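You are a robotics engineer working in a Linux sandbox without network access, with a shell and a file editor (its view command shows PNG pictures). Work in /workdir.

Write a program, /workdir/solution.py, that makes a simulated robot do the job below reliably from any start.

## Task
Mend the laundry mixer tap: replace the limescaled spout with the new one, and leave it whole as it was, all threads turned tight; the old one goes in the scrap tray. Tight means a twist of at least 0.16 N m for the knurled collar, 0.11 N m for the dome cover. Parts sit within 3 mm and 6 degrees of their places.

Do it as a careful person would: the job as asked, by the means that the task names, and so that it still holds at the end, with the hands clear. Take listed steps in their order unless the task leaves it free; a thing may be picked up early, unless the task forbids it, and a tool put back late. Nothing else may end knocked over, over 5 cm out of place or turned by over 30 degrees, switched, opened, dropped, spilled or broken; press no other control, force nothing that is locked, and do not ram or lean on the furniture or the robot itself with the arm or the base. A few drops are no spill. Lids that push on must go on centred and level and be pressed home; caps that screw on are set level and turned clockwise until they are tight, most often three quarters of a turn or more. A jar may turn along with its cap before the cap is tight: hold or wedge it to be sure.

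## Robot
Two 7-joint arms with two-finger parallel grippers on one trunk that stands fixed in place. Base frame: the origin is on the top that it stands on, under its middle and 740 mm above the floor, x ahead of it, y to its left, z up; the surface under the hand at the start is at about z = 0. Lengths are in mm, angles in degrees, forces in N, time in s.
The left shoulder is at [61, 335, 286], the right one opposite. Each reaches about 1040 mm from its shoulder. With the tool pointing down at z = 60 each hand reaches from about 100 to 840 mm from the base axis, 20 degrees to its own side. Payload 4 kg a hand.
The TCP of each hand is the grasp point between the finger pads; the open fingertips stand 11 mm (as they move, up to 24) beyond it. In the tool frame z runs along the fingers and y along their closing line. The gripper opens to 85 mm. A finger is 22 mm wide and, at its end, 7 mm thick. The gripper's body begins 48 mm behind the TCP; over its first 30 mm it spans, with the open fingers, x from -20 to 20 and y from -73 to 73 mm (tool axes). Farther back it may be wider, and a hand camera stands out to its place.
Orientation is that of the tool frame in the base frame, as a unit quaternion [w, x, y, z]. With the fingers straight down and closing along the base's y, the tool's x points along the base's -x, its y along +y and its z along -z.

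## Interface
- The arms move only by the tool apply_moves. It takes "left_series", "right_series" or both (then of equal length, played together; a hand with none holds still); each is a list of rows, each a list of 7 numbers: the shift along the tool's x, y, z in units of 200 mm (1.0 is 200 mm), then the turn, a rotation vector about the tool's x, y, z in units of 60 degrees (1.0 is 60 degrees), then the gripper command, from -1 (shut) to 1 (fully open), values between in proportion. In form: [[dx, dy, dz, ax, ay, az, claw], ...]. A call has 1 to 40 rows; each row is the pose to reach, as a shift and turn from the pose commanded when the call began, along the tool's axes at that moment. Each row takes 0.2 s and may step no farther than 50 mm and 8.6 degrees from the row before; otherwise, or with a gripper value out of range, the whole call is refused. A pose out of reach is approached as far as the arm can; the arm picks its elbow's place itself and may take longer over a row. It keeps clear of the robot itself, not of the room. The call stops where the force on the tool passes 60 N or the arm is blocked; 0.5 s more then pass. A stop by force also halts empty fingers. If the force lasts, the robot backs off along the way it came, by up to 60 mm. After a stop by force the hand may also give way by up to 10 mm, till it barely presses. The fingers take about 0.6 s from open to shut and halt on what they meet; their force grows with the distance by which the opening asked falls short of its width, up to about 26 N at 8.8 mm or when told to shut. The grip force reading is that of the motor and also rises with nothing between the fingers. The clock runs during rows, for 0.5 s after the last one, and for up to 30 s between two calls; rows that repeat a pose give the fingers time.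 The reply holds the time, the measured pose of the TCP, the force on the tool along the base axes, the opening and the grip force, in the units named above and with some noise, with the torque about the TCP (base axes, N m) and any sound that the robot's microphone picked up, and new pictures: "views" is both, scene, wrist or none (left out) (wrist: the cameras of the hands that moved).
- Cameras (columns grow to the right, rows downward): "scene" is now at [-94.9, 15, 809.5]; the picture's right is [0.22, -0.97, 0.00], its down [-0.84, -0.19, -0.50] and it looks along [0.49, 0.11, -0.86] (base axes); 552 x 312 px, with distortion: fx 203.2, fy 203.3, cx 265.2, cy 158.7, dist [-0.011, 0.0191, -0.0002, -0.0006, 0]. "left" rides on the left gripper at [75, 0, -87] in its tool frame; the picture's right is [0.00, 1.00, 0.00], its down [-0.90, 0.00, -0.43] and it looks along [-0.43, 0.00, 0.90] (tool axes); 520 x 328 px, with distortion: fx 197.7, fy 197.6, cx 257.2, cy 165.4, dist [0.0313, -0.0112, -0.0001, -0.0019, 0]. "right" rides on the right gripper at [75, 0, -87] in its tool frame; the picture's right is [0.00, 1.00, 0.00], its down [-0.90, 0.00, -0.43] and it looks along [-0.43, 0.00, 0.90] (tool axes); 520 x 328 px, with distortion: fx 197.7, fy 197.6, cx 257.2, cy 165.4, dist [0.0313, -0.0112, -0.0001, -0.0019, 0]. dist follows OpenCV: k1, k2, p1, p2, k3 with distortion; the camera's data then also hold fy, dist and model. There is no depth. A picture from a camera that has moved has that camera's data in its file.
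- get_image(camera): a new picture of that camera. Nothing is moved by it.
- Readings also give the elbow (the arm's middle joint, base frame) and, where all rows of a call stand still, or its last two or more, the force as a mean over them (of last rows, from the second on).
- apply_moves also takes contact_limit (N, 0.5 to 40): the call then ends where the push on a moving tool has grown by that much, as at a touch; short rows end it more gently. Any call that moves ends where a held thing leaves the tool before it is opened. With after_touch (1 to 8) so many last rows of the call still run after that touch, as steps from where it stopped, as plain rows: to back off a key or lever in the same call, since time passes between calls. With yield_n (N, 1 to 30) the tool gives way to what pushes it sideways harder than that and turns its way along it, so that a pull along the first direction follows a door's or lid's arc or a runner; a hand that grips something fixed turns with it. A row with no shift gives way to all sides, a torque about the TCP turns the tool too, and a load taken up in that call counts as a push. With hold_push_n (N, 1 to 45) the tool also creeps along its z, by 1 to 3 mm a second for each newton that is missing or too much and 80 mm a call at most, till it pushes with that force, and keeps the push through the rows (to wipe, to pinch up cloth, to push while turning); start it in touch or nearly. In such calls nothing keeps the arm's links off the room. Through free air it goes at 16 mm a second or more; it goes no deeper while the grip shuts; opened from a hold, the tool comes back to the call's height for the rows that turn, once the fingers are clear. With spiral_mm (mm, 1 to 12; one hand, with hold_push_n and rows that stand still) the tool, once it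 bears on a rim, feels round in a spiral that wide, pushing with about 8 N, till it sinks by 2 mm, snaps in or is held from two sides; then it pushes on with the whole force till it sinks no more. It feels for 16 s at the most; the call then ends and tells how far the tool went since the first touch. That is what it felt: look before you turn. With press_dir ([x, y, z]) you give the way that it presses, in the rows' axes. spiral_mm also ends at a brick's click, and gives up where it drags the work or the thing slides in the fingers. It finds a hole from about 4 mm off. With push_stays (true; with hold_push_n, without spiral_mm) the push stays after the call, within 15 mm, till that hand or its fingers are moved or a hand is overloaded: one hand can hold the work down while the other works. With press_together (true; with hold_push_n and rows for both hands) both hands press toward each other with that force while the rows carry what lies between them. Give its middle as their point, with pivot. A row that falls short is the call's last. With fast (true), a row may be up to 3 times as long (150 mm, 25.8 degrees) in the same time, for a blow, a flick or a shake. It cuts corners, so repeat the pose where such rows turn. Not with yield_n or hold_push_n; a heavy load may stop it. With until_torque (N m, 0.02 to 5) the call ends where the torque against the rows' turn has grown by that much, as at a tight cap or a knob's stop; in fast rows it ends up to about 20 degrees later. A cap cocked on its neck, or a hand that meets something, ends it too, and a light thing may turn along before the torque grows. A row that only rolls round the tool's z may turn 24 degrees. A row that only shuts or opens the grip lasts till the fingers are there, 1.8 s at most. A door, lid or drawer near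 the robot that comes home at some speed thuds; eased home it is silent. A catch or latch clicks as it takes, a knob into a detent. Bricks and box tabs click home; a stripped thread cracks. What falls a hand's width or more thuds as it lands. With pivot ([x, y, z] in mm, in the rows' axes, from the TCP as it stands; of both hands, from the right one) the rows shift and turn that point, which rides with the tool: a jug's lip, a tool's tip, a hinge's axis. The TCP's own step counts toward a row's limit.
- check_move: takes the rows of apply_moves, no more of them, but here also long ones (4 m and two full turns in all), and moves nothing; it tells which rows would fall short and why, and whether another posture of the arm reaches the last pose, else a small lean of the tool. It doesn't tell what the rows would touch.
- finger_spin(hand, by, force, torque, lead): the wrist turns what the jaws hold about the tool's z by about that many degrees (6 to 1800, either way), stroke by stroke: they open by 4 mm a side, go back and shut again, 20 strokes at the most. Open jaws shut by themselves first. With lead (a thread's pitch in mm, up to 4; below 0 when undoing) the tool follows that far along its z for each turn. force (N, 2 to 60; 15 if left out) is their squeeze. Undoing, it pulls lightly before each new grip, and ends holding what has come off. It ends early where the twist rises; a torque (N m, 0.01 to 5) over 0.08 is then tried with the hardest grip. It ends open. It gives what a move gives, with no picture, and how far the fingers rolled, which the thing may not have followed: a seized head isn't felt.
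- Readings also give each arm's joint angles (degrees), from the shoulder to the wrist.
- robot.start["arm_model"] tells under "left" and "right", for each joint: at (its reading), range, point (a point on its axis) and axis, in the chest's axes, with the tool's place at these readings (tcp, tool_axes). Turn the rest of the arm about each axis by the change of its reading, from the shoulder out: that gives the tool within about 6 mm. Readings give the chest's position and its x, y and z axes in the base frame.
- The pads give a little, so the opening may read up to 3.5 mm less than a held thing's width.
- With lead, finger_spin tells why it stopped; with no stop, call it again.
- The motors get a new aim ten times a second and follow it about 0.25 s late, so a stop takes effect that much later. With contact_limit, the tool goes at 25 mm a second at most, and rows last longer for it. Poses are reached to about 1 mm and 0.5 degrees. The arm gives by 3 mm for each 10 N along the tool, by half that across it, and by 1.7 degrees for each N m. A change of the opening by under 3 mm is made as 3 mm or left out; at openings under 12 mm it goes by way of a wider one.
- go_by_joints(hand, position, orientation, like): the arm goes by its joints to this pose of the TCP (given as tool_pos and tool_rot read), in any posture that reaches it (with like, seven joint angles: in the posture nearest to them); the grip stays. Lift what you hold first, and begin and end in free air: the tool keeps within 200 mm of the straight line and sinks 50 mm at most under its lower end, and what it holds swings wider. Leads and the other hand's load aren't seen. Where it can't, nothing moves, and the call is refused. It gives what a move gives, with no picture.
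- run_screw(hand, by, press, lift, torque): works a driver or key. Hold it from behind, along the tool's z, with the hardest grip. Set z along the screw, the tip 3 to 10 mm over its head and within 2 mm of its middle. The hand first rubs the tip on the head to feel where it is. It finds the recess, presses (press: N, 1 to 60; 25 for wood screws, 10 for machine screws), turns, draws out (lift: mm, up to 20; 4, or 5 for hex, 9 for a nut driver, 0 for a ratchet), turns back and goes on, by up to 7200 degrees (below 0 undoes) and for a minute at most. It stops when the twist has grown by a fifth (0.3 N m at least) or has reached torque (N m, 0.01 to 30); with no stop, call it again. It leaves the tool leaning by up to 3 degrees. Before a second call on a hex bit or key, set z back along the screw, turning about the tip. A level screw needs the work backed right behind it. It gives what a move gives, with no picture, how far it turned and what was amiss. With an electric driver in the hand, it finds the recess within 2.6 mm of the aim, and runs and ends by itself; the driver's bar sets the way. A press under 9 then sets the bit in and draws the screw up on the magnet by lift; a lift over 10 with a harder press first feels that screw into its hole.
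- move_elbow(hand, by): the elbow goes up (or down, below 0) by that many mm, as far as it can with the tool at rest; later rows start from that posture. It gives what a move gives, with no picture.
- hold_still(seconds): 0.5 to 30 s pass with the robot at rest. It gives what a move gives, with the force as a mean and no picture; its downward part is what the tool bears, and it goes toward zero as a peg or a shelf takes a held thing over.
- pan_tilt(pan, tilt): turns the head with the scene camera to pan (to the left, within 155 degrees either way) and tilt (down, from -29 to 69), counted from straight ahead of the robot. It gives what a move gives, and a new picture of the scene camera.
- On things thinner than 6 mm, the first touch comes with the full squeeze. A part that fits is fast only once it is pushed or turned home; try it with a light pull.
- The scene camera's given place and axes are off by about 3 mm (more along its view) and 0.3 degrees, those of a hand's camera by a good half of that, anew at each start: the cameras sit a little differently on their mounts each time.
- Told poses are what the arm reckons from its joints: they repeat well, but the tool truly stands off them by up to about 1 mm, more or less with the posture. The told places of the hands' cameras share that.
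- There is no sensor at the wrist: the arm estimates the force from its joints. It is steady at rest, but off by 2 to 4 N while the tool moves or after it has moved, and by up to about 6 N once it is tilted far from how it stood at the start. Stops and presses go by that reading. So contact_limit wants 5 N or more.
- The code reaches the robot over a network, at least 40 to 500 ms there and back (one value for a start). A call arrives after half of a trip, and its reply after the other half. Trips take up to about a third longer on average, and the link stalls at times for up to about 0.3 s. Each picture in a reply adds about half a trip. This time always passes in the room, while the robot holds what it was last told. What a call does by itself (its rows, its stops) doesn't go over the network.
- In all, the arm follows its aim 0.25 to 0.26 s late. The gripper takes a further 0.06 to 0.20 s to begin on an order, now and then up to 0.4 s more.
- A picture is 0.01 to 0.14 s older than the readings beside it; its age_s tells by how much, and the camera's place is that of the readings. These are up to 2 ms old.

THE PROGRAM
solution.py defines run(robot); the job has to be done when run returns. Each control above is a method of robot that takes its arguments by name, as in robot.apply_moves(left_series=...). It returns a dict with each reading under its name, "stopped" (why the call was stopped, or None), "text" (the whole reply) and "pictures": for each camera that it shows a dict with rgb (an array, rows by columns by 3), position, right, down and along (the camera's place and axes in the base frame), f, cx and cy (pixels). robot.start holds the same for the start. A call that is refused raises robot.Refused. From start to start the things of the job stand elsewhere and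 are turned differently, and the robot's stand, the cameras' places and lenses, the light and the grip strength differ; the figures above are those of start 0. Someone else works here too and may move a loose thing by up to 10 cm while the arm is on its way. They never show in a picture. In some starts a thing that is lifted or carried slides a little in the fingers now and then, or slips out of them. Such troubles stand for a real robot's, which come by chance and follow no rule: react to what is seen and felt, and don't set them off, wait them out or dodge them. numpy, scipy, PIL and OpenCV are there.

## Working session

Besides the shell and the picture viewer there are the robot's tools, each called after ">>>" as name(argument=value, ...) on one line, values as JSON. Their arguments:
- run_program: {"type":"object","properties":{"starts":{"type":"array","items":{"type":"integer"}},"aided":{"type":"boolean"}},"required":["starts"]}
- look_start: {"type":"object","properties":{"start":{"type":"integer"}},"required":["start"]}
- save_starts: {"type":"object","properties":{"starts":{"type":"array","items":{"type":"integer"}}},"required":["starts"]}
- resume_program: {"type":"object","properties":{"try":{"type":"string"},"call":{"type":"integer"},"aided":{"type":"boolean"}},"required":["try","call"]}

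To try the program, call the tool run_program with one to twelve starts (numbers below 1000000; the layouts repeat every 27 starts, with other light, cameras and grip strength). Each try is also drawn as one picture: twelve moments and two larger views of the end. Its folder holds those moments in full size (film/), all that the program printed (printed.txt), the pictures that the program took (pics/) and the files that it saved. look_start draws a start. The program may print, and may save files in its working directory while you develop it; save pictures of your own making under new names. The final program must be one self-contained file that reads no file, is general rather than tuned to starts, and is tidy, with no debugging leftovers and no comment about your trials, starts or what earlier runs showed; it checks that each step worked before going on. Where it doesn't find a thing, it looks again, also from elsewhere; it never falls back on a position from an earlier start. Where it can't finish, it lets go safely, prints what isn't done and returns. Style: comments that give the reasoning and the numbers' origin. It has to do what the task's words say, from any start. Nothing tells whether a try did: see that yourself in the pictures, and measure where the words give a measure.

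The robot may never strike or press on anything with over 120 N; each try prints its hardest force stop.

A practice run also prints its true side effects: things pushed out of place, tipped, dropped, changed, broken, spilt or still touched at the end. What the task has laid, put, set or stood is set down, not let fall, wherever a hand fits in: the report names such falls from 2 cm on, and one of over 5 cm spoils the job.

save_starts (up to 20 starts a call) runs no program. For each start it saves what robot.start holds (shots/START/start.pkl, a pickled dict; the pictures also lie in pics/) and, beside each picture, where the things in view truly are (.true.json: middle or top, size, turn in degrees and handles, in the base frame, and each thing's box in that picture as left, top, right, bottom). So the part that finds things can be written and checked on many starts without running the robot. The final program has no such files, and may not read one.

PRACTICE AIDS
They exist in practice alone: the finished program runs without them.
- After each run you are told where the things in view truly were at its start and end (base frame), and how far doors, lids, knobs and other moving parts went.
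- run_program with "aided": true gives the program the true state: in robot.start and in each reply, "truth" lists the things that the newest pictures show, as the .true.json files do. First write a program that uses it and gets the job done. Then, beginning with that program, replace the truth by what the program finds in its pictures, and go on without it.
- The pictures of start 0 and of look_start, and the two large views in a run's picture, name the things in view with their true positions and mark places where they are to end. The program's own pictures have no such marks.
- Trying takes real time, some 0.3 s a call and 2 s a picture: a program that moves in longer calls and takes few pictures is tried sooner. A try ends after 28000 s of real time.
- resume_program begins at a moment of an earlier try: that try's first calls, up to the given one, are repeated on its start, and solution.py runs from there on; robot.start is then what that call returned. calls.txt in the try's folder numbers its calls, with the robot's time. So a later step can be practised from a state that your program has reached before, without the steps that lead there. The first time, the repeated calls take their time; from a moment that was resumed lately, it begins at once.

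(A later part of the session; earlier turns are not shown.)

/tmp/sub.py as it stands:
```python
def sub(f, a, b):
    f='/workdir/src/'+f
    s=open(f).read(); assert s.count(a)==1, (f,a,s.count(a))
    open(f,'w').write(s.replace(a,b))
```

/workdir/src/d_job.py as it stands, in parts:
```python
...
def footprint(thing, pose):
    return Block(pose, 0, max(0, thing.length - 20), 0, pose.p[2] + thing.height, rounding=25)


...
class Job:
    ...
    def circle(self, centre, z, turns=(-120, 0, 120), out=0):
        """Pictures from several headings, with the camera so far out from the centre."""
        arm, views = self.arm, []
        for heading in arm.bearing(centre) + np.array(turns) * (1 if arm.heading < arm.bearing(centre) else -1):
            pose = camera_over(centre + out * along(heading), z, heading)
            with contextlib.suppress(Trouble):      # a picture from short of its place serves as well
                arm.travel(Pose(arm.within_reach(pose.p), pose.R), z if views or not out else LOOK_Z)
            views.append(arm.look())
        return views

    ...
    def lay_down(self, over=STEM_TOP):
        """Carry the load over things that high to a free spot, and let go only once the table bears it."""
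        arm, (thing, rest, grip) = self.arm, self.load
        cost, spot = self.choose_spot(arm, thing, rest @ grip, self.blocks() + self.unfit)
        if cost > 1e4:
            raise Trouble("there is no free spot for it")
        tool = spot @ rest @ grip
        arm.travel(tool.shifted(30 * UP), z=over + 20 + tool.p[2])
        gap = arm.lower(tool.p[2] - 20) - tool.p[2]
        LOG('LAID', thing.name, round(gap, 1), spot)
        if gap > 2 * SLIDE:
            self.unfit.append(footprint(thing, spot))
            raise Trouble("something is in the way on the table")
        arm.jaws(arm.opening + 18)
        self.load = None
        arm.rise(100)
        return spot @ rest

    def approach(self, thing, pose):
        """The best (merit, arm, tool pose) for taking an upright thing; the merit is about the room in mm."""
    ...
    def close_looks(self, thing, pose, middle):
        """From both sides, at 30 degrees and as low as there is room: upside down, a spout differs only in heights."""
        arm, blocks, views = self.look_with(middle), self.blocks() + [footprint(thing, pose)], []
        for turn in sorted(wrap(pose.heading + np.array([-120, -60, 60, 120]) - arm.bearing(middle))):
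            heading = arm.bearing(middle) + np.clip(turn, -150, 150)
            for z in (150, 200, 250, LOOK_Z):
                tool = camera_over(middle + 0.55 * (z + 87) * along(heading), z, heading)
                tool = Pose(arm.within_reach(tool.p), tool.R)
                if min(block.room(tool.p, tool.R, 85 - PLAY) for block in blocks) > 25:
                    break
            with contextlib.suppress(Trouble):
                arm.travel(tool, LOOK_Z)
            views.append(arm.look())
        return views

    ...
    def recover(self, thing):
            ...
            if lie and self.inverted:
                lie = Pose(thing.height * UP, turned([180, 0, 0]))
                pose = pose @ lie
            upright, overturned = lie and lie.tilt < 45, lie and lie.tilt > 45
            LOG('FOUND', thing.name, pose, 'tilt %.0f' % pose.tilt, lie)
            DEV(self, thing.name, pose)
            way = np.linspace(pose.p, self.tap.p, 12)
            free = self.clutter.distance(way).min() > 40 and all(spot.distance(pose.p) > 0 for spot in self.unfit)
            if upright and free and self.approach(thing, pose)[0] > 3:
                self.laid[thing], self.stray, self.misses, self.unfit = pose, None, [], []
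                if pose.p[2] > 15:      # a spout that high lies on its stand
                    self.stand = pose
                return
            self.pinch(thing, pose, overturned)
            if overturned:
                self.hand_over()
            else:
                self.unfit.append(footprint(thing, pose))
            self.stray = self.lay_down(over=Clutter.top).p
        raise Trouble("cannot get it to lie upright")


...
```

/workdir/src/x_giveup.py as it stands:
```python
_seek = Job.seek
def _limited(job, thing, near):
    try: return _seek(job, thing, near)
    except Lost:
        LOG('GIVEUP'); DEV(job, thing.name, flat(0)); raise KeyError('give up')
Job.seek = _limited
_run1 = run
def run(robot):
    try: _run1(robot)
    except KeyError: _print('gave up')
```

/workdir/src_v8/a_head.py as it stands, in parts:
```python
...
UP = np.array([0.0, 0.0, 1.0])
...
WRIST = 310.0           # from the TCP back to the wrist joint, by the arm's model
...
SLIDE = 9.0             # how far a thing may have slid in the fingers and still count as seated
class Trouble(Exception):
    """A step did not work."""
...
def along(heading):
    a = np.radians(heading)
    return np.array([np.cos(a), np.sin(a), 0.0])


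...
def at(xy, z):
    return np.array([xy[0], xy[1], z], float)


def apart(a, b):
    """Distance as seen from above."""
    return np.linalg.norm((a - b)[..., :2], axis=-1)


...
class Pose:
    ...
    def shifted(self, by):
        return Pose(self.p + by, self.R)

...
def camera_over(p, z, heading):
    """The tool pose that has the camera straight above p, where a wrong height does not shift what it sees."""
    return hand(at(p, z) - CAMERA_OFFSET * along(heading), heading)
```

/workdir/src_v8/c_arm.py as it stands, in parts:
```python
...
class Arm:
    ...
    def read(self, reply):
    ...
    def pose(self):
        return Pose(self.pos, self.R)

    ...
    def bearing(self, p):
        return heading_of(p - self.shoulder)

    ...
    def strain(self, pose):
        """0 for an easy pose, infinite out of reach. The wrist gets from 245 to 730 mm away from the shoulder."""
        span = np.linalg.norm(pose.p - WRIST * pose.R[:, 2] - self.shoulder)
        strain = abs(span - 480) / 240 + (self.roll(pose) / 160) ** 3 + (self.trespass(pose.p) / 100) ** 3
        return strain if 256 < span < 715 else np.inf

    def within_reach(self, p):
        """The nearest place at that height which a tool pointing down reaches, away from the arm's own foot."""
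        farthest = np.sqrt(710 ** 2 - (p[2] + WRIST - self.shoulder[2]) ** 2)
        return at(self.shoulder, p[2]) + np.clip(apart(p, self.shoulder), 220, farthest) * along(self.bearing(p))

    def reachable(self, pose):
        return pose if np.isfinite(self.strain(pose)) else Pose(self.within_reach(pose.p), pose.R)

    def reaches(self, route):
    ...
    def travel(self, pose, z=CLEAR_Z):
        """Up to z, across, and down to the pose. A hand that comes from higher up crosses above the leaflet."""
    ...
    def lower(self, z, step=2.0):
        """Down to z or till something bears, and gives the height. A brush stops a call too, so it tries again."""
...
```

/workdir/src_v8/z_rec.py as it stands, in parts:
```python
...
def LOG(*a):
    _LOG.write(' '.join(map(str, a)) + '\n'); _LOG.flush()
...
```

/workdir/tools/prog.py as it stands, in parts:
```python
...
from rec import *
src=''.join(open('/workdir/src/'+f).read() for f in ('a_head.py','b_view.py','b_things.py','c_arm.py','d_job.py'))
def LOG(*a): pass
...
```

```bash
cd /workdir; grep -h "LAID\|TRAYZ" runs/044*/log.txt | awk '{print $1,$2,$3,$4}' | grep "spout\|TRAYZ" | tr '\n' ';'; echo; grep -v "^#" runs/044_start188/log.txt | tail -32 | cut -c1-170; grep -n "out of reach" runs/044_start188/log.txt | head -3 | cut -c1-400; tools/at 044_start188 "PINCH" 0 26 210 | tail -28
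```

```text
TRAYZ -3.4  ;LAID new spout 5.6;LAID new spout -14.1;LAID old spout 1.4;LAID old spout -5.9;TRAYZ -0.4  ;LAID new spout -5.2;TRAYZ -3.7  ;TRAYZ -3.5  ;LAID new spout -1.0;LAID new spout -13.5;LAID old spout -13.7;TRAYZ 0.8  ;LAID old spout -14.2;TRAYZ 0.6  ;LAID new spout -8.9;LAID new spout -14.2;LAID old spout 14.0;LAID old spout -2.4;LAID old spout -14.1;TRAYZ -0.1  ;LAID old spout -13.6;TRAYZ 0.4  ;LAID new spout -19.3;
TRAY 0.78 (362.8 139.2 0.0 h24.0)
PLAN right 12 1.93 (419.5 -100.4 78.5 h-179.8)
NADIR new spout 0.87 (349.5 -351.9 20.0 h-177.0)
NADIR new spout 0.84 (349.1 -351.4 20.0 h-177.2)
DROP forced [ 285. -357.  230.]
PRINT new spout: it slipped out of the fingers
TROUBLE new spout Lost('it slipped out of the fingers')
SIGHT new spout 170 0.59 (348.6 -352.5 20.0 h-173.4) t0 | 0.59 (348.5 -352.6 20.0 h-173.5) t0 | 0.58 (348.6 -352.6 20.0 h-173.5) t0 | 0.58 (348.6 -352.6 20.0 h-173.6) t0
SIGHT new spout 50 0.64 (348.0 -352.4 20.0 h-173.1) t0 | 0.64 (347.9 -352.5 20.0 h-173.2) t0 | 0.56 (348.1 -352.1 20.0 h-172.2) t0 | 0.51 (363.0 -357.9 4.9 h-163.6) t12
FOUND new spout (348.0 -352.4 20.0 h-173.1) tilt 0 (0.0 0.0 20.0 h0.0)
TRUE new spout [272.0, -361.0, 59.0] tilt 0 ERR [-1.5 -0.9 -0. ] 0
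PINCH right -5.0 (286.1 -360.0 72.9 h6.9) [  0. -12.  -0.]
PRINT new spout: the right arm did not arrive: out of reach
TROUBLE new spout Trouble('the right arm did not arrive: out of reach')
PRINT new spout: the right arm did not arrive: out of reach
TROUBLE new spout Trouble('the right arm did not arrive: out of reach')
PRINT new spout: the right arm did not arrive: out of reach
TROUBLE new spout Trouble('the right arm did not arrive: out of reach')
PRINT new spout: the right arm did not arrive: out of reach
TROUBLE new spout Trouble('the right arm did not arrive: out of reach')
PRINT new spout: the right arm did not arrive: out of reach
TROUBLE new spout Trouble('the right arm did not arrive: out of reach')
PRINT new spout: the right arm did not arrive: out of reach
TROUBLE new spout Trouble('the right arm did not arrive: out of reach')
PRINT new spout: the right arm did not arrive: out of reach
TROUBLE new spout Trouble('the right arm did not arrive: out of reach')
PRINT new spout: the right arm did not arrive: out of reach
TROUBLE new spout Trouble('the right arm did not arrive: out of reach')
PRINT new spout: the right arm did not arrive: out of reach
TROUBLE new spout Trouble('the right arm did not arrive: out of reach')
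PRINT Not done: fit the new spout; put back the glide ring; put back the collar; put back the dome cover; set the spout straight and put back the handle
END t 1408.1 cpu 323
50:#36 t74 r lift_elbow<travel<take_off<recover p 529.5 -45.3 300.3 h 62.3 tl -0.0 0.3 F -0.4 -1.6 1.7 Mz -0.08 w 22.0 g 0 J 25 35 -13 60 7 86 26 right hand out of reach, approached as far as the arm can: row 1
144:#121 t311 l lift_elbow<travel<close_looks<seek p 530.6 69.8 299.7 h -176.7 tl -0.1 0.2 F -0.4 -1.4 1.3 Mz -0.17 w 85.1 g 0 J 19 34 -19 63 11 85 140 left hand out of reach, approached as far as the arm can: row 1
170:#144 t372 r lift_elbow<travel<circle<sight_stem p 355.5 -141.6 259.9 h 33.4 tl -0.1 0.1 F -0.7 -1.7 -0.6 Mz -0.11 w 85.1 g 0 J 21 10 -14 106 2 65 -1 right hand out of reach, approached as far as the arm can: row 1
PINCH right -7.0 (672.4 -54.2 21.3 h-39.3) [0. 0. 0.]
#68 t162 r call<jaws<pinch<recover p 590.3 -45.7 200.2 h 174.6 tl 0.1 -0.1 F -1.6 -0.1 2.3 Mz 0.03 w 38.5 g 0 
#69 t163 r call<move<rise<travel p 589.6 -45.2 300.5 h 174.7 tl 0.2 -0.1 F -1.4 0.1 -1.1 Mz 0.02 w 38.5 g 0 
#70 t168 r call<move<go<travel p 622.1 -63.1 300.6 h 22.0 tl -0.1 0.1 F -1.5 -0.9 -1.1 Mz -0.12 w 38.5 g 0 
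#71 t170 r call<move<go<travel p 635.1 -71.4 300.2 h -39.3 tl -0.1 0.1 F -1.8 0.3 2.4 Mz -0.18 w 38.5 g 0 
#72 t173 r call<move<go<pinch p 672.7 -54.5 81.5 h -39.3 tl -0.1 0.1 F -1.6 -1.0 0.8 Mz 0.09 w 38.5 g 0 
#73 t175 r call<move<lower<pinch p 672.7 -54.2 46.1 h -39.3 tl -0.1 0.1 F -1.6 0.0 1.2 Mz 0.05 w 38.5 g 0 
#74 t179 r call<move<lower<pinch p 673.1 -54.0 22.2 h -39.3 tl 0.0 -0.0 F -2.5 -1.3 4.3 Mz -0.03 w 38.7 g 1 
#75 t180 r call<move<lower<pinch p 673.1 -54.0 22.2 h -39.3 tl 0.0 -0.0 F -2.5 -1.3 4.5 Mz -0.02 w 38.7 g 2 
ASTRAY [0.7 0.2 4.1]
#76 t181 r call<move<lower<pinch p 673.2 -53.9 22.1 h -39.3 tl 0.0 -0.0 F -2.9 -1.2 9.2 Mz -0.02 w 38.7 g 2 
#77 t182 r call<move<lower<pinch p 673.4 -53.7 22.0 h -39.3 tl 0.0 -0.0 F -5.2 -2.2 14.8 Mz -0.02 w 39.2 g 3 
#78 t182 r call<move<pinch<recover p 673.3 -53.8 22.1 h -39.3 tl 0.0 -0.0 F -3.6 -1.4 11.2 Mz -0.04 w 39.2 g 3 
#79 t184 r call<jaws<grasp<pinch p 673.6 -54.6 23.8 h -39.3 tl 0.1 -0.0 F -3.4 -2.6 13.5 Mz 0.01 w 18.0 g 32 
#80 t187 r call<move<lift<hooked p 672.1 -54.5 64.1 h -39.3 tl 0.2 -0.1 F 0.2 -0.6 -1.4 Mz -0.13 w 18.0 g 32 
#81 t188 r call<move<lift<hooked p 672.2 -54.4 63.7 h -39.3 tl 0.2 -0.1 F 0.3 -0.6 -1.5 Mz -0.13 w 18.0 g 31 
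ASTRAY [ -0.2  -0.2 -11.5]
#82 t189 r call<move<lift<hooked p 672.2 -54.5 75.5 h -39.3 tl 0.2 -0.1 F -0.1 -0.9 -0.7 Mz -0.13 w 18.0 g 32 
#83 t191 r call<move<rise<travel p 672.2 -54.3 120.0 h -39.3 tl 0.2 -0.1 F -1.9 -0.1 -1.2 Mz -0.01 w 18.0 g 32 
#84 t193 r call<move<rise<travel p 620.1 -78.5 329.7 h -39.3 tl 0.1 -0.0 F -1.1 -0.3 -2.0 Mz -0.16 w 18.0 g 32 
#85 t197 r call<move<go<travel p 299.4 -440.4 419.6 h -23.9 tl 0.2 -0.2 F -0.3 1.6 -1.5 Mz -0.13 w 18.0 g 32 
#86 t198 l call<jaws<hand_over<recover p 299.3 439.8 420.0 h 23.8 tl 0.0 -0.2 F 0.6 -0.4 1.3 Mz -0.32 w 67.1 g 0 
#87 t201 l swing<hand_over<recover<insist p 300.2 439.6 420.1 h 23.8 tl -0.1 0.3 F -0.8 -0.3 1.1 Mz -0.24 w 67.1 g 0 
#88 t204 l swing<hand_over<recover<insist p 348.7 279.4 427.5 h 65.6 tl -24.4 -30.8 F -1.4 -0.4 1.8 Mz -0.18 w 67.1 g 0 
#89 t207 l swing<hand_over<recover<insist p 397.5 118.9 434.3 h 163.5 tl -0.6 -57.2 F -1.7 1.9 -1.2 Mz 0.11 w 67.1 g 0 
#90 t209 r swing<hand_over<recover<insist p 300.2 -439.9 420.0 h -23.9 tl 0.1 -0.2 F -1.7 0.9 -1.5 Mz -0.14 w 18.0 g 32 
#91 t212 r swing<hand_over<recover<insist p 352.5 -279.7 447.8 h 24.3 tl 30.9 24.8 F -3.2 -0.3 -0.4 Mz -0.32 w 18.0 g 32 
```

```bash
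cd /workdir && n=$(grep -n "PINCH" runs/044_start188/log.txt | tail -1 | cut -d: -f1); sed -n "$n,$((n+22))p" runs/044_start188/log.txt | cut -c1-420 | sed 's/call<//'; echo; grep -v "^#" runs/044_start184/log.txt | grep -A200 "PRINT new spout: it slipped" | grep -v "^SIGHT\|^TROUBLE" | cut -c1-170 | head -40; grep "END" runs/044*/log.txt
```

```text
PINCH right -5.0 (286.1 -360.0 72.9 h6.9) [  0. -12.  -0.]
#523 t1360 r jaws<pinch<recover p 280.0 -312.3 150.4 h 126.6 tl 0.1 -0.2 F -0.2 -0.7 -0.5 Mz -0.13 w 43.6 g 0 J 7 3 3 138 -0 38 122
#524 t1362 r move<rise<travel p 279.9 -312.3 299.7 h 126.6 tl 0.1 -0.1 F -1.6 -2.5 -1.0 Mz -0.16 w 43.6 g 0 J 8 -11 3 118 1 73 121
#525 t1366 r move<go<travel p 285.8 -360.0 300.0 h 6.7 tl -11.8 -1.1 F -0.9 -1.8 0.6 Mz -0.12 w 43.6 g 0 J -8 -1 -3 110 2 82 11
#526 t1375 r move<lower<pinch p 286.1 -360.3 102.9 h 6.8 tl -11.9 -1.3 F -1.5 -2.4 0.1 Mz -0.20 w 43.6 g 0 J -7 20 -3 132 5 40 7
#527 t1376 r move<lower<pinch p 286.4 -360.2 97.7 h 6.8 tl -11.9 -1.3 F -0.4 -2.5 -0.8 Mz -0.08 w 43.6 g 0 J -7 21 -3 132 5 39 7
#528 t1379 r move<lower<pinch p 286.3 -360.2 69.6 h 6.8 tl -11.9 -1.3 F -1.3 -2.8 0.5 Mz -0.10 w 43.6 g 0 J -6 25 -2 134 6 33 6
#529 t1380 r move<pinch<recover p 286.0 -360.3 73.4 h 6.8 tl -11.9 -1.3 F -2.3 -2.2 -1.6 Mz -0.07 w 43.6 g 0 J -6 25 -2 134 6 33 6
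#530 t1381 r jaws<grasp<pinch p 286.2 -360.2 73.5 h 6.8 tl -11.9 -1.3 F -2.1 -1.9 -1.0 Mz -0.08 w 20.9 g 32 J -6 25 -2 134 6 34 6
#531 t1384 r move<lift<hooked p 286.1 -360.4 123.1 h 6.8 tl -11.7 -1.3 F -2.6 -2.4 -4.3 Mz -0.25 w 20.9 g 31 J -7 16 -3 130 4 45 8
#532 t1387 r move<rise<travel p 286.2 -360.0 343.1 h 6.8 tl -11.7 -1.3 F -1.7 -1.0 -3.6 Mz -0.25 w 20.9 g 32 J -8 -2 -3 104 2 91 12
#533 t1392 r move<go<travel p 566.7 -64.1 342.5 h 56.0 tl -6.1 -9.7 F -0.8 -0.8 -3.6 Mz -0.12 w 20.9 g 31 J 32 51 8 22 -0 118 30 right hand out of reach, approached as far as the arm can: row 15 (row 15: joint 6 at its end (1 is at the shoulder); short by 24.0 mm and 3.0 degrees)
PRINT new spout: the right arm did not arrive: out of reach
TROUBLE new spout Trouble('the right arm did not arrive: out of reach')
#534 t1393 r move<go<travel p 568.2 -62.5 341.5 h 56.0 tl -6.1 -9.7 F -2.6 -1.1 -2.9 Mz -0.10 w 20.9 g 32 J 32 52 8 20 -0 118 30 right hand out of reach, approached as far as the arm can: row 1 (row 1: joint 6 at its end (1 is at the shoulder); short by 31.0 mm and 4.0 degrees)
PRINT new spout: the right arm did not arrive: out of reach
TROUBLE new spout Trouble('the right arm did not arrive: out of reach')
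#535 t1394 r move<rise<travel p 568.0 -62.6 343.2 h 56.1 tl -5.9 -9.5 F -1.9 0.2 -3.4 Mz -0.22 w 20.9 g 32 J 32 51 8 21 -0 118 30
#536 t1395 r move<go<travel p 569.3 -61.5 342.2 h 56.5 tl -5.8 -9.6 F -2.6 -0.6 -3.2 Mz -0.02 w 20.9 g 32 J 32 52 8 20 0 118 30 right hand out of reach, approached as far as the arm can: row 1 (row 1: joint 6 at its end (1 is at the shoulder); short by 29.0 mm and 4.0 degrees)
PRINT new spout: the right arm did not arrive: out of reach
TROUBLE new spout Trouble('the right arm did not arrive: out of reach')
#537 t1396 r move<rise<travel p 568.5 -61.3 343.4 h 56.4 tl -5.8 -9.5 F -2.3 -0.4 -3.4 Mz -0.27 w 20.9 g 32 J 32 51 8 20 0 118 30
#538 t1397 r move<go<travel p 569.9 -61.0 341.9 h 57.1 tl -5.6 -9.4 F -1.7 -2.2 -3.3 Mz -0.25 w 20.9 g 32 J 32 51 8 21 0 118 30 right hand out of reach, approached as far as the arm can: row 1 (row 1: joint 6 at its end (1 is at the shoulder); short by 28.0 mm and 3.0 degrees)

PRINT new spout: it slipped out of the fingers
FOUND new spout (48.0 -425.1 23.7 h78.2) tilt 90 (0.0 0.0 23.7 h0.0)
TRUE new spout [109.0, -358.0, 19.0] tilt 90 ERR [-6.9  1.  -2.1] 0
PINCH left -123.0 (134.1 -306.6 24.7 h-101.8) [-0. 12.  0.]
PRINT new spout: the left arm did not arrive: out of reach
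ASTRAY [-6.2  6.6  0.1]
FOUND new spout (71.9 -434.5 54.8 h56.5) tilt 172 (0.0 0.0 54.8 h0.0)
TRUE new spout [109.0, -358.0, 19.0] tilt 90 ERR [ 8.6 -7.6  8. ] 82
PINCH left -77.0 (149.9 -316.9 26.1 h56.5) [  0. -12.  -0.]
PRINT new spout: the fingers did not find it
FOUND new spout (47.0 -421.9 23.7 h71.2) tilt 90 (0.0 0.0 23.7 h0.0)
TRUE new spout [109.0, -358.0, 19.0] tilt 90 ERR [-0.  -2.9 -2.1] 0
PINCH left -183.0 (146.8 -314.8 24.7 h-108.8) [-0. 12. -0.]
PRINT new spout: the left arm did not arrive: out of reach
FOUND new spout (28.4 -434.5 23.7 h70.9) tilt 90 (0.0 0.0 23.7 h0.0)
TRUE new spout [109.0, -358.0, 19.0] tilt 90 ERR [-18.4 -15.8  -2.1] 0
PINCH left -214.0 (128.7 -327.9 24.7 h-109.1) [-0. 12. -0.]
PRINT new spout: the left arm did not arrive: out of reach
FOUND new spout (86.7 -415.0 54.8 h50.4) tilt 172 (0.0 0.0 54.8 h0.0)
TRUE new spout [109.0, -358.0, 19.0] tilt 90 ERR [30.4  6.6  8. ] 82
PINCH left -74.0 (175.0 -308.4 26.3 h50.4) [0. 0. 0.]
PRINT new spout: the fingers did not find it
FOUND new spout (85.9 -451.7 43.8 h38.0) tilt 91 None
TRUE new spout [108.0, -358.0, 18.0] tilt 90 ERR [ 15.  -15.2  17.9] 1
PINCH left -195.0 (138.3 -346.7 45.7 h38.0) [  0. -12.  -0.]
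runs/044_start182/log.txt:END t 2643.5 cpu 304
runs/044_start183/log.txt:END t 2580.6 cpu 454
runs/044_start184/log.txt:END t 10935.1 cpu 4972
runs/044_start185/log.txt:END t 2025.7 cpu 282
runs/044_start186/log.txt:END t 1663.0 cpu 208
runs/044_start187/log.txt:END t 2532.2 cpu 443
runs/044_start188/log.txt:END t 1408.1 cpu 323
runs/044_start189/log.txt:END t 2330.5 cpu 498
```

```bash
cd /workdir && grep -n "within_reach\|reachable(" src/*.py && python - <<'E'
exec(open('/tmp/sub.py').read())
sub('c_arm.py','''    def within_reach(self, p):
        """The nearest place at that height which a tool pointing down reaches, away from the arm's own foot."""
        farthest = np.sqrt(710 ** 2 - (p[2] + WRIST - self.shoulder[2]) ** 2)
        return at(self.shoulder, p[2]) + np.clip(apart(p, self.shoulder), 220, farthest) * along(self.bearing(p))

    def reachable(self, pose):
        return pose if np.isfinite(self.strain(pose)) else Pose(self.within_reach(pose.p), pose.R)
''','''    def within_reach(self, pose):
        """The nearest pose at that height whose wrist is neither out of reach nor over the arm's own foot."""
        wrist = pose.p - WRIST * pose.R[:, 2]
        out, farthest = apart(wrist, self.shoulder), np.sqrt(705 ** 2 - (wrist[2] - self.shoulder[2]) ** 2)
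        return pose.shifted((np.clip(out, 220, farthest) - out) * along(self.bearing(wrist)))

    def reachable(self, pose):
        return pose if np.isfinite(self.strain(pose)) else self.within_reach(pose)
''')
sub('d_job.py','arm.travel(Pose(arm.within_reach(pose.p), pose.R), z if','arm.travel(arm.within_reach(pose), z if')
sub('d_job.py','''                tool = camera_over(middle + 0.55 * (z + 87) * along(heading), z, heading)
                tool = Pose(arm.within_reach(tool.p), tool.R)
''','''                tool = arm.within_reach(camera_over(middle + 0.55 * (z + 87) * along(heading), z, heading))
''')
sub('d_job.py','''        arm.travel(tool.shifted(30 * UP), z=over + 20 + tool.p[2])
        gap = arm.lower(tool.p[2] - 20) - tool.p[2]
        LOG('LAID', thing.name, round(gap, 1), spot)
        if gap > 2 * SLIDE:
            self.unfit.append(footprint(thing, spot))
            raise Trouble("something is in the way on the table")
''','''        try:
            arm.travel(tool.shifted(30 * UP), z=over + 20 + tool.p[2])
            gap = arm.lower(tool.p[2] - 20) - tool.p[2]
            LOG('LAID', thing.name, round(gap, 1), spot)
            if gap > 2 * SLIDE:
                raise Trouble("something is in the way on the table")
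        except Trouble:
            if arm.holding:     # then the fault is the spot's
                self.unfit.append(footprint(thing, spot))
            raise
''')
sub('d_job.py','''            if upright and free and self.approach(thing, pose)[0] > 3:
                self.laid[thing], self.stray, self.misses, self.unfit = pose, None, [], []
                if pose.p[2] > 15:      # a spout that high lies on its stand
                    self.stand = pose
                return
''','''            on_stand = pose.p[2] > 15       # no other upright lie is that high
            if upright and free and (on_stand or self.approach(thing, pose)[0] > 3):
                self.laid[thing], self.stray, self.misses, self.unfit = pose, None, [], []
                if on_stand:
                    self.stand = pose
                return
''')
E
grep -n "LAID" runs/044*/log.txt | awk '$4+0<-12 || $5+0 < -12' | head -3; tools/at 044_start189 "LAID new spout -19.3" 14 8 190 | sed 's/call<//'
```

```text
src/c_arm.py:73:    def within_reach(self, p):
src/c_arm.py:78:    def reachable(self, pose):
src/c_arm.py:79:        return pose if np.isfinite(self.strain(pose)) else Pose(self.within_reach(pose.p), pose.R)
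src/c_arm.py:152:        goal = self.reachable(Pose(at(self.aim, z), self.R)).p
src/c_arm.py:167:        self.go(self.reachable(pose.raised_to(max(z, pose.p[2], min(self.aim[2], LOOK_Z)))))
src/d_job.py:136:                arm.travel(Pose(arm.within_reach(pose.p), pose.R), z if views or not out else LOOK_Z)
src/d_job.py:649:                tool = Pose(arm.within_reach(tool.p), tool.R)
src/d_job.py:703:        arm.travel(arm.reachable(tool.raised_to(LOOK_Z)), z=LOOK_Z)
runs/044_start182/log.txt:487:LAID new spout -14.1 (634.1 6.5 0.0 h-150.0)
runs/044_start182/log.txt:696:LAID collar -2.7 (576.1 -41.8 0.0 h0.0)
runs/044_start182/log.txt:875:LAID collar 1.1 (390.1 -410.5 0.0 h-90.0)
PINCH left -45.0 (348.1 -8.0 166.2 h9.0) [0. 0. 0.]
#476 t1281 l jaws<pinch<recover p 374.6 92.1 250.3 h 68.2 tl -0.1 -0.1 F 1.1 -1.0 1.7 Mz 0.08 w 43.2 g 0 
#477 t1283 l move<rise<travel p 374.1 92.1 300.2 h 68.2 tl -0.1 -0.1 F 1.3 -0.3 0.8 Mz -0.26 w 43.2 g 0 
#478 t1286 l move<go<travel p 348.3 -8.7 299.3 h 9.2 tl -0.0 0.3 F 0.2 0.4 1.8 Mz 0.07 w 43.2 g 0 
#479 t1291 l move<lower<pinch p 347.8 -8.1 190.7 h 9.3 tl -0.1 0.3 F -0.1 -0.1 0.7 Mz 0.10 w 43.2 g 0 
#480 t1294 l move<lower<pinch p 348.6 -8.4 162.6 h 9.3 tl -0.0 0.2 F -0.1 -0.5 1.9 Mz 0.11 w 43.2 g 0 
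#481 t1295 l move<pinch<recover p 348.1 -8.1 166.6 h 9.3 tl -0.0 0.2 F 0.5 0.2 0.7 Mz -0.10 w 43.2 g 0 
#482 t1296 l jaws<grasp<pinch p 348.5 -9.4 167.1 h 8.9 tl 0.1 0.0 F 0.7 -2.7 0.9 Mz -0.25 w 20.8 g 33 
#483 t1302 l move<lift<hooked p 348.5 -8.2 268.2 h 9.3 tl 0.1 0.2 F -0.2 -0.1 -3.2 Mz -0.13 w 20.8 g 34 
#484 t1304 l move<rise<travel p 348.1 -7.9 359.7 h 9.3 tl 0.1 0.2 F 0.5 -0.4 -3.2 Mz -0.23 w 20.8 g 34 
#485 t1309 l move<go<travel p 648.8 370.5 359.6 h -59.9 tl 0.2 0.1 F -1.2 -0.5 -2.3 Mz -0.15 w 20.8 g 33 
#486 t1312 l move<go<travel p 649.0 370.8 99.4 h -59.9 tl 0.2 0.1 F 0.7 -0.7 -1.8 Mz 0.26 w 20.8 g 34 
#487 t1317 l move<lower<lay_down p 649.2 370.2 51.3 h -59.9 tl -0.1 0.7 F 0.8 -1.3 3.1 Mz 0.02 w 20.8 g 34 
#488 t1318 l move<lower<lay_down p 649.0 370.1 49.9 h -59.9 tl -0.1 0.7 F 0.1 -1.5 3.4 Mz 0.03 w 20.8 g 34 
LAID new spout -19.3 (691.1 305.4 0.0 h120.0)
#489 t1320 l jaws<lay_down<recover p 649.1 370.1 49.8 h -59.9 tl -0.2 0.8 F -0.9 0.0 -0.4 Mz -0.04 w 38.8 g 0 
#490 t1322 l move<rise<lay_down p 648.8 370.6 98.5 h -59.9 tl 0.3 0.2 F -0.4 0.5 0.1 Mz -0.10 w 38.8 g 0 
#491 t1323 l jaws<look_with<surround p 648.9 370.9 98.3 h -59.9 tl 0.3 -0.0 F -0.2 -0.1 0.3 Mz 0.02 w 85.2 g 0 
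#492 t1325 l move<rise<travel p 648.9 370.7 298.5 h -59.9 tl 0.5 -0.1 F 0.3 -1.8 -0.1 Mz -0.06 w 85.2 g 0 
#493 t1328 l move<go<travel p 672.0 276.2 297.9 h -122.4 tl -0.1 -0.1 F 0.3 -0.1 0.9 Mz -0.15 w 85.2 g 0 
#494 pic left look<circle<surround<seek
#495 t1333 l move<go<travel p 691.6 305.8 297.9 h -2.4 tl -0.1 0.1 F 0.5 -0.5 1.4 Mz -0.03 w 85.2 g 0 
#496 pic left look<circle<surround<seek
```

```bash
cd /workdir && python - <<'E'
exec(open('/tmp/sub.py').read())
sub('d_job.py','''            on_stand = pose.p[2] > 15       # no other upright lie is that high
            if upright and free and (on_stand or self.approach(thing, pose)[0] > 3):
''','''            on_stand = pose.p[2] > 15       # no other upright lie is that high
            as_before = on_stand and apart(pose.p, self.stand.p) < 15
            if upright and free and (as_before or self.approach(thing, pose)[0] > 3):
''')
E
./mk src/x_giveup.py
```

```text
(no output)
```

>>> run_program(starts=[190,191,192,193,194,195,196,197,198,199,200,201], aided=true)

```text
start 190: the program ran to its end; ended at 1217 s after 584 calls; force stops 0; side effects: none; picture: runs/045_start190/film.png
truly, at the start (base frame, mm): new spout middle [327.0, -179.0, 59.0], turned -123.0 degrees; glide ring middle [369.0, 50.0, 134.0], turned -90.0 degrees; knurled collar middle [370.0, 50.0, 145.0], turned -90.0 degrees; dome cover middle [370.0, 50.0, 160.0], turned -90.0 degrees; tap handle middle [332.0, 50.0, 190.0], turned -90.0 degrees; limescaled spout middle [291.0, 50.0, 117.0], turned -90.0 degrees; mixer scrap top [319.0, 386.0, 4.0], turned -110.0 degrees; leaflet middle [616.0, -220.0, 133.0], turned -98.0 degrees; spout stand middle [336.0, -185.0, 24.0], turned -123.0 degrees;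 scrap tray middle [319.0, 386.0, 14.0], turned -110.0 degrees
truly, at the end (base frame, mm): new spout middle [292.0, 50.0, 118.0], turned -90.0 degrees; glide ring middle [371.0, 50.0, 135.0], turned -92.0 degrees; knurled collar middle [370.0, 50.0, 145.0], turned -88.0 degrees; dome cover middle [370.0, 50.0, 160.0], turned -14.0 degrees; tap handle middle [332.0, 50.0, 190.0], turned -91.0 degrees; limescaled spout middle [326.0, 386.0, 31.0], turned 69.0 degrees; mixer scrap top [319.0, 386.0, 4.0], turned -110.0 degrees; scrap tray middle [319.0, 386.0, 14.0], turned -110.0 degrees
handle: it slipped out of the fingers
The tap is mended.

start 191: the program ran to its end; ended at 976 s after 507 calls; force stops 0; side effects: none; picture: runs/045_start191/film.png
truly, at the start (base frame, mm): new spout middle [276.0, -236.0, 59.0], turned -116.0 degrees; glide ring middle [419.0, -50.0, 134.0], turned -90.0 degrees; knurled collar middle [420.0, -50.0, 145.0], turned -90.0 degrees; dome cover middle [420.0, -50.0, 160.0], turned -90.0 degrees; tap handle middle [382.0, -50.0, 190.0], turned -90.0 degrees; limescaled spout middle [341.0, -50.0, 117.0], turned -90.0 degrees; mixer scrap top [337.0, 257.0, 4.0], turned -106.0 degrees; spout stand middle [286.0, -241.0, 24.0], turned -116.0 degrees; scrap tray middle [337.0, 257.0, 14.0], turned -106.0 degrees; leaflet middle [588.0, -394.0, 133.0], turned -107.0 degrees
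truly, at the end (base frame, mm): new spout middle [342.0, -50.0, 118.0], turned -90.0 degrees; glide ring middle [421.0, -50.0, 135.0], turned -122.0 degrees; knurled collar middle [420.0, -50.0, 145.0], turned 27.0 degrees; dome cover middle [420.0, -50.0, 160.0], turned -47.0 degrees; tap handle middle [382.0, -50.0, 190.0], turned -90.0 degrees; limescaled spout middle [338.0, 254.0, 31.0], turned -105.0 degrees; mixer scrap top [337.0, 257.0, 4.0], turned -106.0 degrees; leaflet middle [588.0, -394.0, 133.0], turned -107.0 degrees
new spout: it does not go on
The tap is mended.

start 192: the program ran to its end; ended at 895 s after 469 calls; force stops 0; side effects: none; picture: runs/045_start192/film.png
truly, at the start (base frame, mm): new spout middle [371.0, -235.0, 59.0], turned -97.0 degrees; glide ring middle [419.0, -50.0, 134.0], turned -90.0 degrees; knurled collar middle [420.0, -50.0, 145.0], turned -90.0 degrees; dome cover middle [420.0, -50.0, 160.0], turned -90.0 degrees; tap handle middle [382.0, -50.0, 190.0], turned -90.0 degrees; limescaled spout middle [341.0, -50.0, 117.0], turned -90.0 degrees; mixer scrap top [272.0, 163.0, 4.0], turned -72.0 degrees; scrap tray middle [272.0, 163.0, 14.0], turned -72.0 degrees
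truly, at the end (base frame, mm): new spout middle [342.0, -50.0, 118.0], turned -90.0 degrees; glide ring middle [420.0, -50.0, 135.0], turned -120.0 degrees; knurled collar middle [420.0, -50.0, 145.0], turned 51.0 degrees; dome cover middle [420.0, -50.0, 160.0], turned -1.0 degrees; tap handle middle [382.0, -50.0, 190.0], turned -90.0 degrees; limescaled spout middle [273.0, 168.0, 31.0], turned -72.0 degrees; mixer scrap top [272.0, 163.0, 4.0], turned -72.0 degrees
The tap is mended.

start 193: the program ran to its end; ended at 792 s after 457 calls; force stops 0; side effects: none; picture: runs/045_start193/film.png
truly, at the start (base frame, mm): new spout middle [411.0, -256.0, 59.0], turned -121.0 degrees; glide ring middle [419.0, -50.0, 134.0], turned -90.0 degrees; knurled collar middle [420.0, -50.0, 145.0], turned -90.0 degrees; dome cover middle [420.0, -50.0, 160.0], turned -90.0 degrees; tap handle middle [382.0, -50.0, 190.0], turned -90.0 degrees; limescaled spout middle [341.0, -50.0, 117.0], turned -90.0 degrees; mixer scrap top [274.0, 266.0, 4.0], turned -101.0 degrees; spout stand middle [420.0, -262.0, 24.0], turned -121.0 degrees; scrap tray middle [274.0, 266.0, 14.0], turned -101.0 degrees
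truly, at the end (base frame, mm): new spout middle [342.0, -50.0, 118.0], turned -90.0 degrees; glide ring middle [420.0, -51.0, 134.0], turned -124.0 degrees; knurled collar middle [420.0, -50.0, 145.0], turned -41.0 degrees; dome cover middle [420.0, -50.0, 160.0], turned 88.0 degrees; tap handle middle [382.0, -50.0, 190.0], turned -90.0 degrees; limescaled spout middle [271.0, 266.0, 31.0], turned -99.0 degrees; mixer scrap top [274.0, 266.0, 4.0], turned -101.0 degrees
The tap is mended.

start 194: the program ran to its end; ended at 958 s after 461 calls; force stops 0; side effects: none; picture: runs/045_start194/film.png
truly, at the start (base frame, mm): new spout middle [290.0, -263.0, 59.0], turned -79.0 degrees; glide ring middle [269.0, -100.0, 134.0], turned -90.0 degrees; knurled collar middle [270.0, -100.0, 145.0], turned -90.0 degrees; dome cover middle [270.0, -100.0, 160.0], turned -90.0 degrees; tap handle middle [232.0, -100.0, 190.0], turned -90.0 degrees; limescaled spout middle [191.0, -100.0, 117.0], turned -90.0 degrees; mixer scrap top [268.0, 165.0, 4.0], turned -97.0 degrees; spout stand middle [300.0, -261.0, 24.0], turned -79.0 degrees; leaflet middle [566.0, -395.0, 133.0], turned -90.0 degrees
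truly, at the end (base frame, mm): new spout middle [192.0, -101.0, 118.0], turned -90.0 degrees; glide ring middle [271.0, -100.0, 134.0], turned -147.0 degrees; knurled collar middle [270.0, -100.0, 145.0], turned -88.0 degrees; dome cover middle [270.0, -100.0, 160.0], turned -165.0 degrees; tap handle middle [232.0, -99.0, 190.0], turned -91.0 degrees; limescaled spout middle [270.0, 164.0, 31.0], turned -96.0 degrees; mixer scrap top [268.0, 165.0, 4.0], turned -97.0 degrees; leaflet middle [566.0, -395.0, 133.0], turned -90.0 degrees; spout stand middle [300.0, -261.0, 24.0], turned -79.0 degrees
The tap is mended.

start 195: the program ran to its end; ended at 796 s after 455 calls; force stops 0; side effects: none; picture: runs/045_start195/film.png
truly, at the start (base frame, mm): new spout middle [304.0, -239.0, 59.0], turned -98.0 degrees; glide ring middle [419.0, -50.0, 134.0], turned -90.0 degrees; knurled collar middle [420.0, -50.0, 145.0], turned -90.0 degrees; dome cover middle [420.0, -50.0, 160.0], turned -90.0 degrees; tap handle middle [382.0, -50.0, 190.0], turned -90.0 degrees; limescaled spout middle [341.0, -50.0, 117.0], turned -90.0 degrees; mixer scrap top [476.0, 285.0, 4.0], turned -68.0 degrees; spout stand middle [315.0, -240.0, 24.0], turned -98.0 degrees; scrap tray middle [476.0, 285.0, 14.0], turned -68.0 degrees
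truly, at the end (base frame, mm): new spout middle [342.0, -50.0, 118.0], turned -90.0 degrees; glide ring middle [420.0, -50.0, 135.0], turned -121.0 degrees; knurled collar middle [420.0, -50.0, 145.0], turned -36.0 degrees; dome cover middle [420.0, -50.0, 160.0], turned -103.0 degrees; tap handle middle [382.0, -50.0, 190.0], turned -90.0 degrees; limescaled spout middle [474.0, 284.0, 31.0], turned -66.0 degrees; mixer scrap top [476.0, 285.0, 4.0], turned -68.0 degrees
The tap is mended.

start 196: the program ran to its end; ended at 797 s after 427 calls; force stops 0; side effects: none; picture: runs/045_start196/film.png
truly, at the start (base frame, mm): new spout middle [346.0, -219.0, 59.0], turned -119.0 degrees; glide ring middle [319.0, 0.0, 134.0], turned -90.0 degrees; knurled collar middle [320.0, 0.0, 145.0], turned -90.0 degrees; dome cover middle [320.0, 0.0, 160.0], turned -90.0 degrees; tap handle middle [282.0, 0.0, 190.0], turned -90.0 degrees; limescaled spout middle [241.0, 0.0, 117.0], turned -90.0 degrees; mixer scrap top [355.0, 260.0, 4.0], turned -79.0 degrees; scrap tray middle [355.0, 260.0, 14.0], turned -79.0 degrees; spout stand middle [355.0, -224.0, 24.0], turned -119.0 degrees; leaflet middle [590.0, -247.0, 133.0], turned -89.0 degrees
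truly, at the end (base frame, mm): new spout middle [242.0, 0.0, 118.0], turned -90.0 degrees; glide ring middle [321.0, 0.0, 135.0], turned -122.0 degrees; knurled collar middle [320.0, 0.0, 145.0], turned -87.0 degrees; dome cover middle [320.0, 0.0, 160.0], turned -103.0 degrees; tap handle middle [282.0, 0.0, 190.0], turned -90.0 degrees; limescaled spout middle [355.0, 263.0, 31.0], turned -81.0 degrees; mixer scrap top [355.0, 260.0, 4.0], turned -79.0 degrees
The tap is mended.

start 197: the program ran to its end; ended at 869 s after 448 calls; force stops 0; side effects: none; picture: runs/045_start197/film.png
truly, at the start (base frame, mm): new spout middle [257.0, -271.0, 59.0], turned -69.0 degrees; glide ring middle [419.0, -50.0, 134.0], turned -90.0 degrees; knurled collar middle [420.0, -50.0, 145.0], turned -90.0 degrees; dome cover middle [420.0, -50.0, 160.0], turned -90.0 degrees; tap handle middle [382.0, -50.0, 190.0], turned -90.0 degrees; limescaled spout middle [341.0, -50.0, 117.0], turned -90.0 degrees; mixer scrap top [514.0, 207.0, 4.0], turned -91.0 degrees; spout stand middle [267.0, -268.0, 24.0], turned -69.0 degrees
truly, at the end (base frame, mm): new spout middle [342.0, -50.0, 118.0], turned -90.0 degrees; glide ring middle [421.0, -50.0, 135.0], turned -122.0 degrees; knurled collar middle [420.0, -50.0, 145.0], turned 83.0 degrees; dome cover middle [420.0, -50.0, 160.0], turned -37.0 degrees; tap handle middle [382.0, -50.0, 190.0], turned -90.0 degrees; limescaled spout middle [512.0, 209.0, 31.0], turned -93.0 degrees; mixer scrap top [514.0, 207.0, 4.0], turned -91.0 degrees; spout stand middle [267.0, -268.0, 24.0], turned -69.0 degrees
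The tap is mended.

start 198: the program ran to its end; ended at 797 s after 467 calls; force stops 0; side effects: none; picture: runs/045_start198/film.png
truly, at the start (base frame, mm): new spout middle [456.0, -264.0, 59.0], turned -88.0 degrees; glide ring middle [419.0, -50.0, 134.0], turned -90.0 degrees; knurled collar middle [420.0, -50.0, 145.0], turned -90.0 degrees; dome cover middle [420.0, -50.0, 160.0], turned -90.0 degrees; tap handle middle [382.0, -50.0, 190.0], turned -90.0 degrees; limescaled spout middle [341.0, -50.0, 117.0], turned -90.0 degrees; mixer scrap top [287.0, 184.0, 4.0], turned -93.0 degrees; scrap tray middle [287.0, 184.0, 14.0], turned -93.0 degrees
truly, at the end (base frame, mm): new spout middle [342.0, -50.0, 118.0], turned -90.0 degrees; glide ring middle [421.0, -50.0, 135.0], turned -92.0 degrees; knurled collar middle [420.0, -50.0, 145.0], turned 28.0 degrees; dome cover middle [420.0, -50.0, 160.0], turned -31.0 degrees; tap handle middle [382.0, -51.0, 190.0], turned -89.0 degrees; limescaled spout middle [280.0, 190.0, 31.0], turned -93.0 degrees; mixer scrap top [287.0, 184.0, 4.0], turned -93.0 degrees
The tap is mended.

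start 199: the program ran to its end; ended at 866 s after 451 calls; force stops 0; side effects: none; picture: runs/045_start199/film.png
truly, at the start (base frame, mm): new spout middle [559.0, 226.0, 59.0], turned 8.0 degrees; glide ring middle [305.0, 120.0, 134.0], turned 45.0 degrees; knurled collar middle [304.0, 120.0, 145.0], turned 45.0 degrees; dome cover middle [304.0, 120.0, 160.0], turned 45.0 degrees; tap handle middle [331.0, 93.0, 190.0], turned 45.0 degrees; limescaled spout middle [360.0, 65.0, 117.0], turned 45.0 degrees; mixer scrap top [211.0, -211.0, 4.0], turned 25.0 degrees
truly, at the end (base frame, mm): new spout middle [359.0, 65.0, 118.0], turned 45.0 degrees; glide ring middle [303.0, 121.0, 135.0], turned -47.0 degrees; knurled collar middle [304.0, 120.0, 145.0], turned 156.0 degrees; dome cover middle [304.0, 120.0, 160.0], turned -14.0 degrees; tap handle middle [331.0, 93.0, 190.0], turned 45.0 degrees; limescaled spout middle [207.0, -212.0, 31.0], turned -156.0 degrees; mixer scrap top [211.0, -211.0, 4.0], turned 25.0 degrees; leaflet middle [431.0, 526.0, 133.0], turned 45.0 degrees
The tap is mended.

start 200: the program ran to its end; ended at 8921 s after 2852 calls; force stops 0; side effects: none; picture: runs/045_start200/film.png
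truly, at the start (base frame, mm): new spout middle [436.0, -227.0, 59.0], turned -101.0 degrees; glide ring middle [419.0, -50.0, 134.0], turned -90.0 degrees; knurled collar middle [420.0, -50.0, 145.0], turned -90.0 degrees; dome cover middle [420.0, -50.0, 160.0], turned -90.0 degrees; tap handle middle [382.0, -50.0, 190.0], turned -90.0 degrees; limescaled spout middle [341.0, -50.0, 117.0], turned -90.0 degrees; mixer scrap top [366.0, 188.0, 4.0], turned -62.0 degrees; scrap tray middle [366.0, 188.0, 14.0], turned -62.0 degrees
truly, at the end (base frame, mm): new spout middle [314.0, -89.0, 47.0], turned 29.0 degrees; glide ring middle [420.0, -50.0, 84.0], turned -137.0 degrees; knurled collar middle [420.0, -50.0, 145.0], turned 58.0 degrees; dome cover middle [420.0, -50.0, 160.0], turned 43.0 degrees; tap handle middle [557.0, 89.0, 20.0], turned -120.0 degrees; limescaled spout middle [365.0, 190.0, 31.0], turned -63.0 degrees; mixer scrap top [366.0, 188.0, 4.0], turned -62.0 degrees
new spout: it slipped out of the fingers
new spout: it no longer lies where it was
new spout: it no longer lies where it was
new spout: it no longer lies where it was
new spout: the fingers did not find it
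new spout: the fingers did not find it
glide ring: it no longer lies where it was
glide ring: it slipped out of the fingers
handle: the fingers did not find its tube
handle: the fingers did not find its tube
handle: the fingers did not find its tube
handle: the fingers did not find its tube
handle: the fingers did not find its tube
handle: the fingers did not find its tube
handle: the fingers did not find its tube
handle: the fingers did not find its tube
handle: the fingers did not find its tube
handle: the fingers did not find its tube
Not done: set the spout straight and put back the handle

start 201: the program ran to its end; ended at 799 s after 451 calls; force stops 0; side effects: none; picture: runs/045_start201/film.png
truly, at the start (base frame, mm): new spout middle [298.0, -245.0, 59.0], turned -120.0 degrees; glide ring middle [369.0, -50.0, 134.0], turned -90.0 degrees; knurled collar middle [370.0, -50.0, 145.0], turned -90.0 degrees; dome cover middle [370.0, -50.0, 160.0], turned -90.0 degrees; tap handle middle [332.0, -50.0, 190.0], turned -90.0 degrees; limescaled spout middle [291.0, -50.0, 117.0], turned -90.0 degrees; mixer scrap top [459.0, 174.0, 4.0], turned -122.0 degrees; leaflet middle [640.0, -296.0, 133.0], turned -78.0 degrees; spout stand middle [307.0, -250.0, 24.0], turned -120.0 degrees
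truly, at the end (base frame, mm): new spout middle [292.0, -51.0, 118.0], turned -90.0 degrees; glide ring middle [370.0, -50.0, 135.0], turned 179.0 degrees; knurled collar middle [370.0, -50.0, 145.0], turned -168.0 degrees; dome cover middle [370.0, -50.0, 160.0], turned -32.0 degrees; tap handle middle [332.0, -50.0, 190.0], turned -90.0 degrees; limescaled spout middle [457.0, 173.0, 31.0], turned -123.0 degrees; mixer scrap top [459.0, 174.0, 4.0], turned -122.0 degrees; spout stand middle [307.0, -250.0, 24.0], turned -120.0 degrees
The tap is mended.
```

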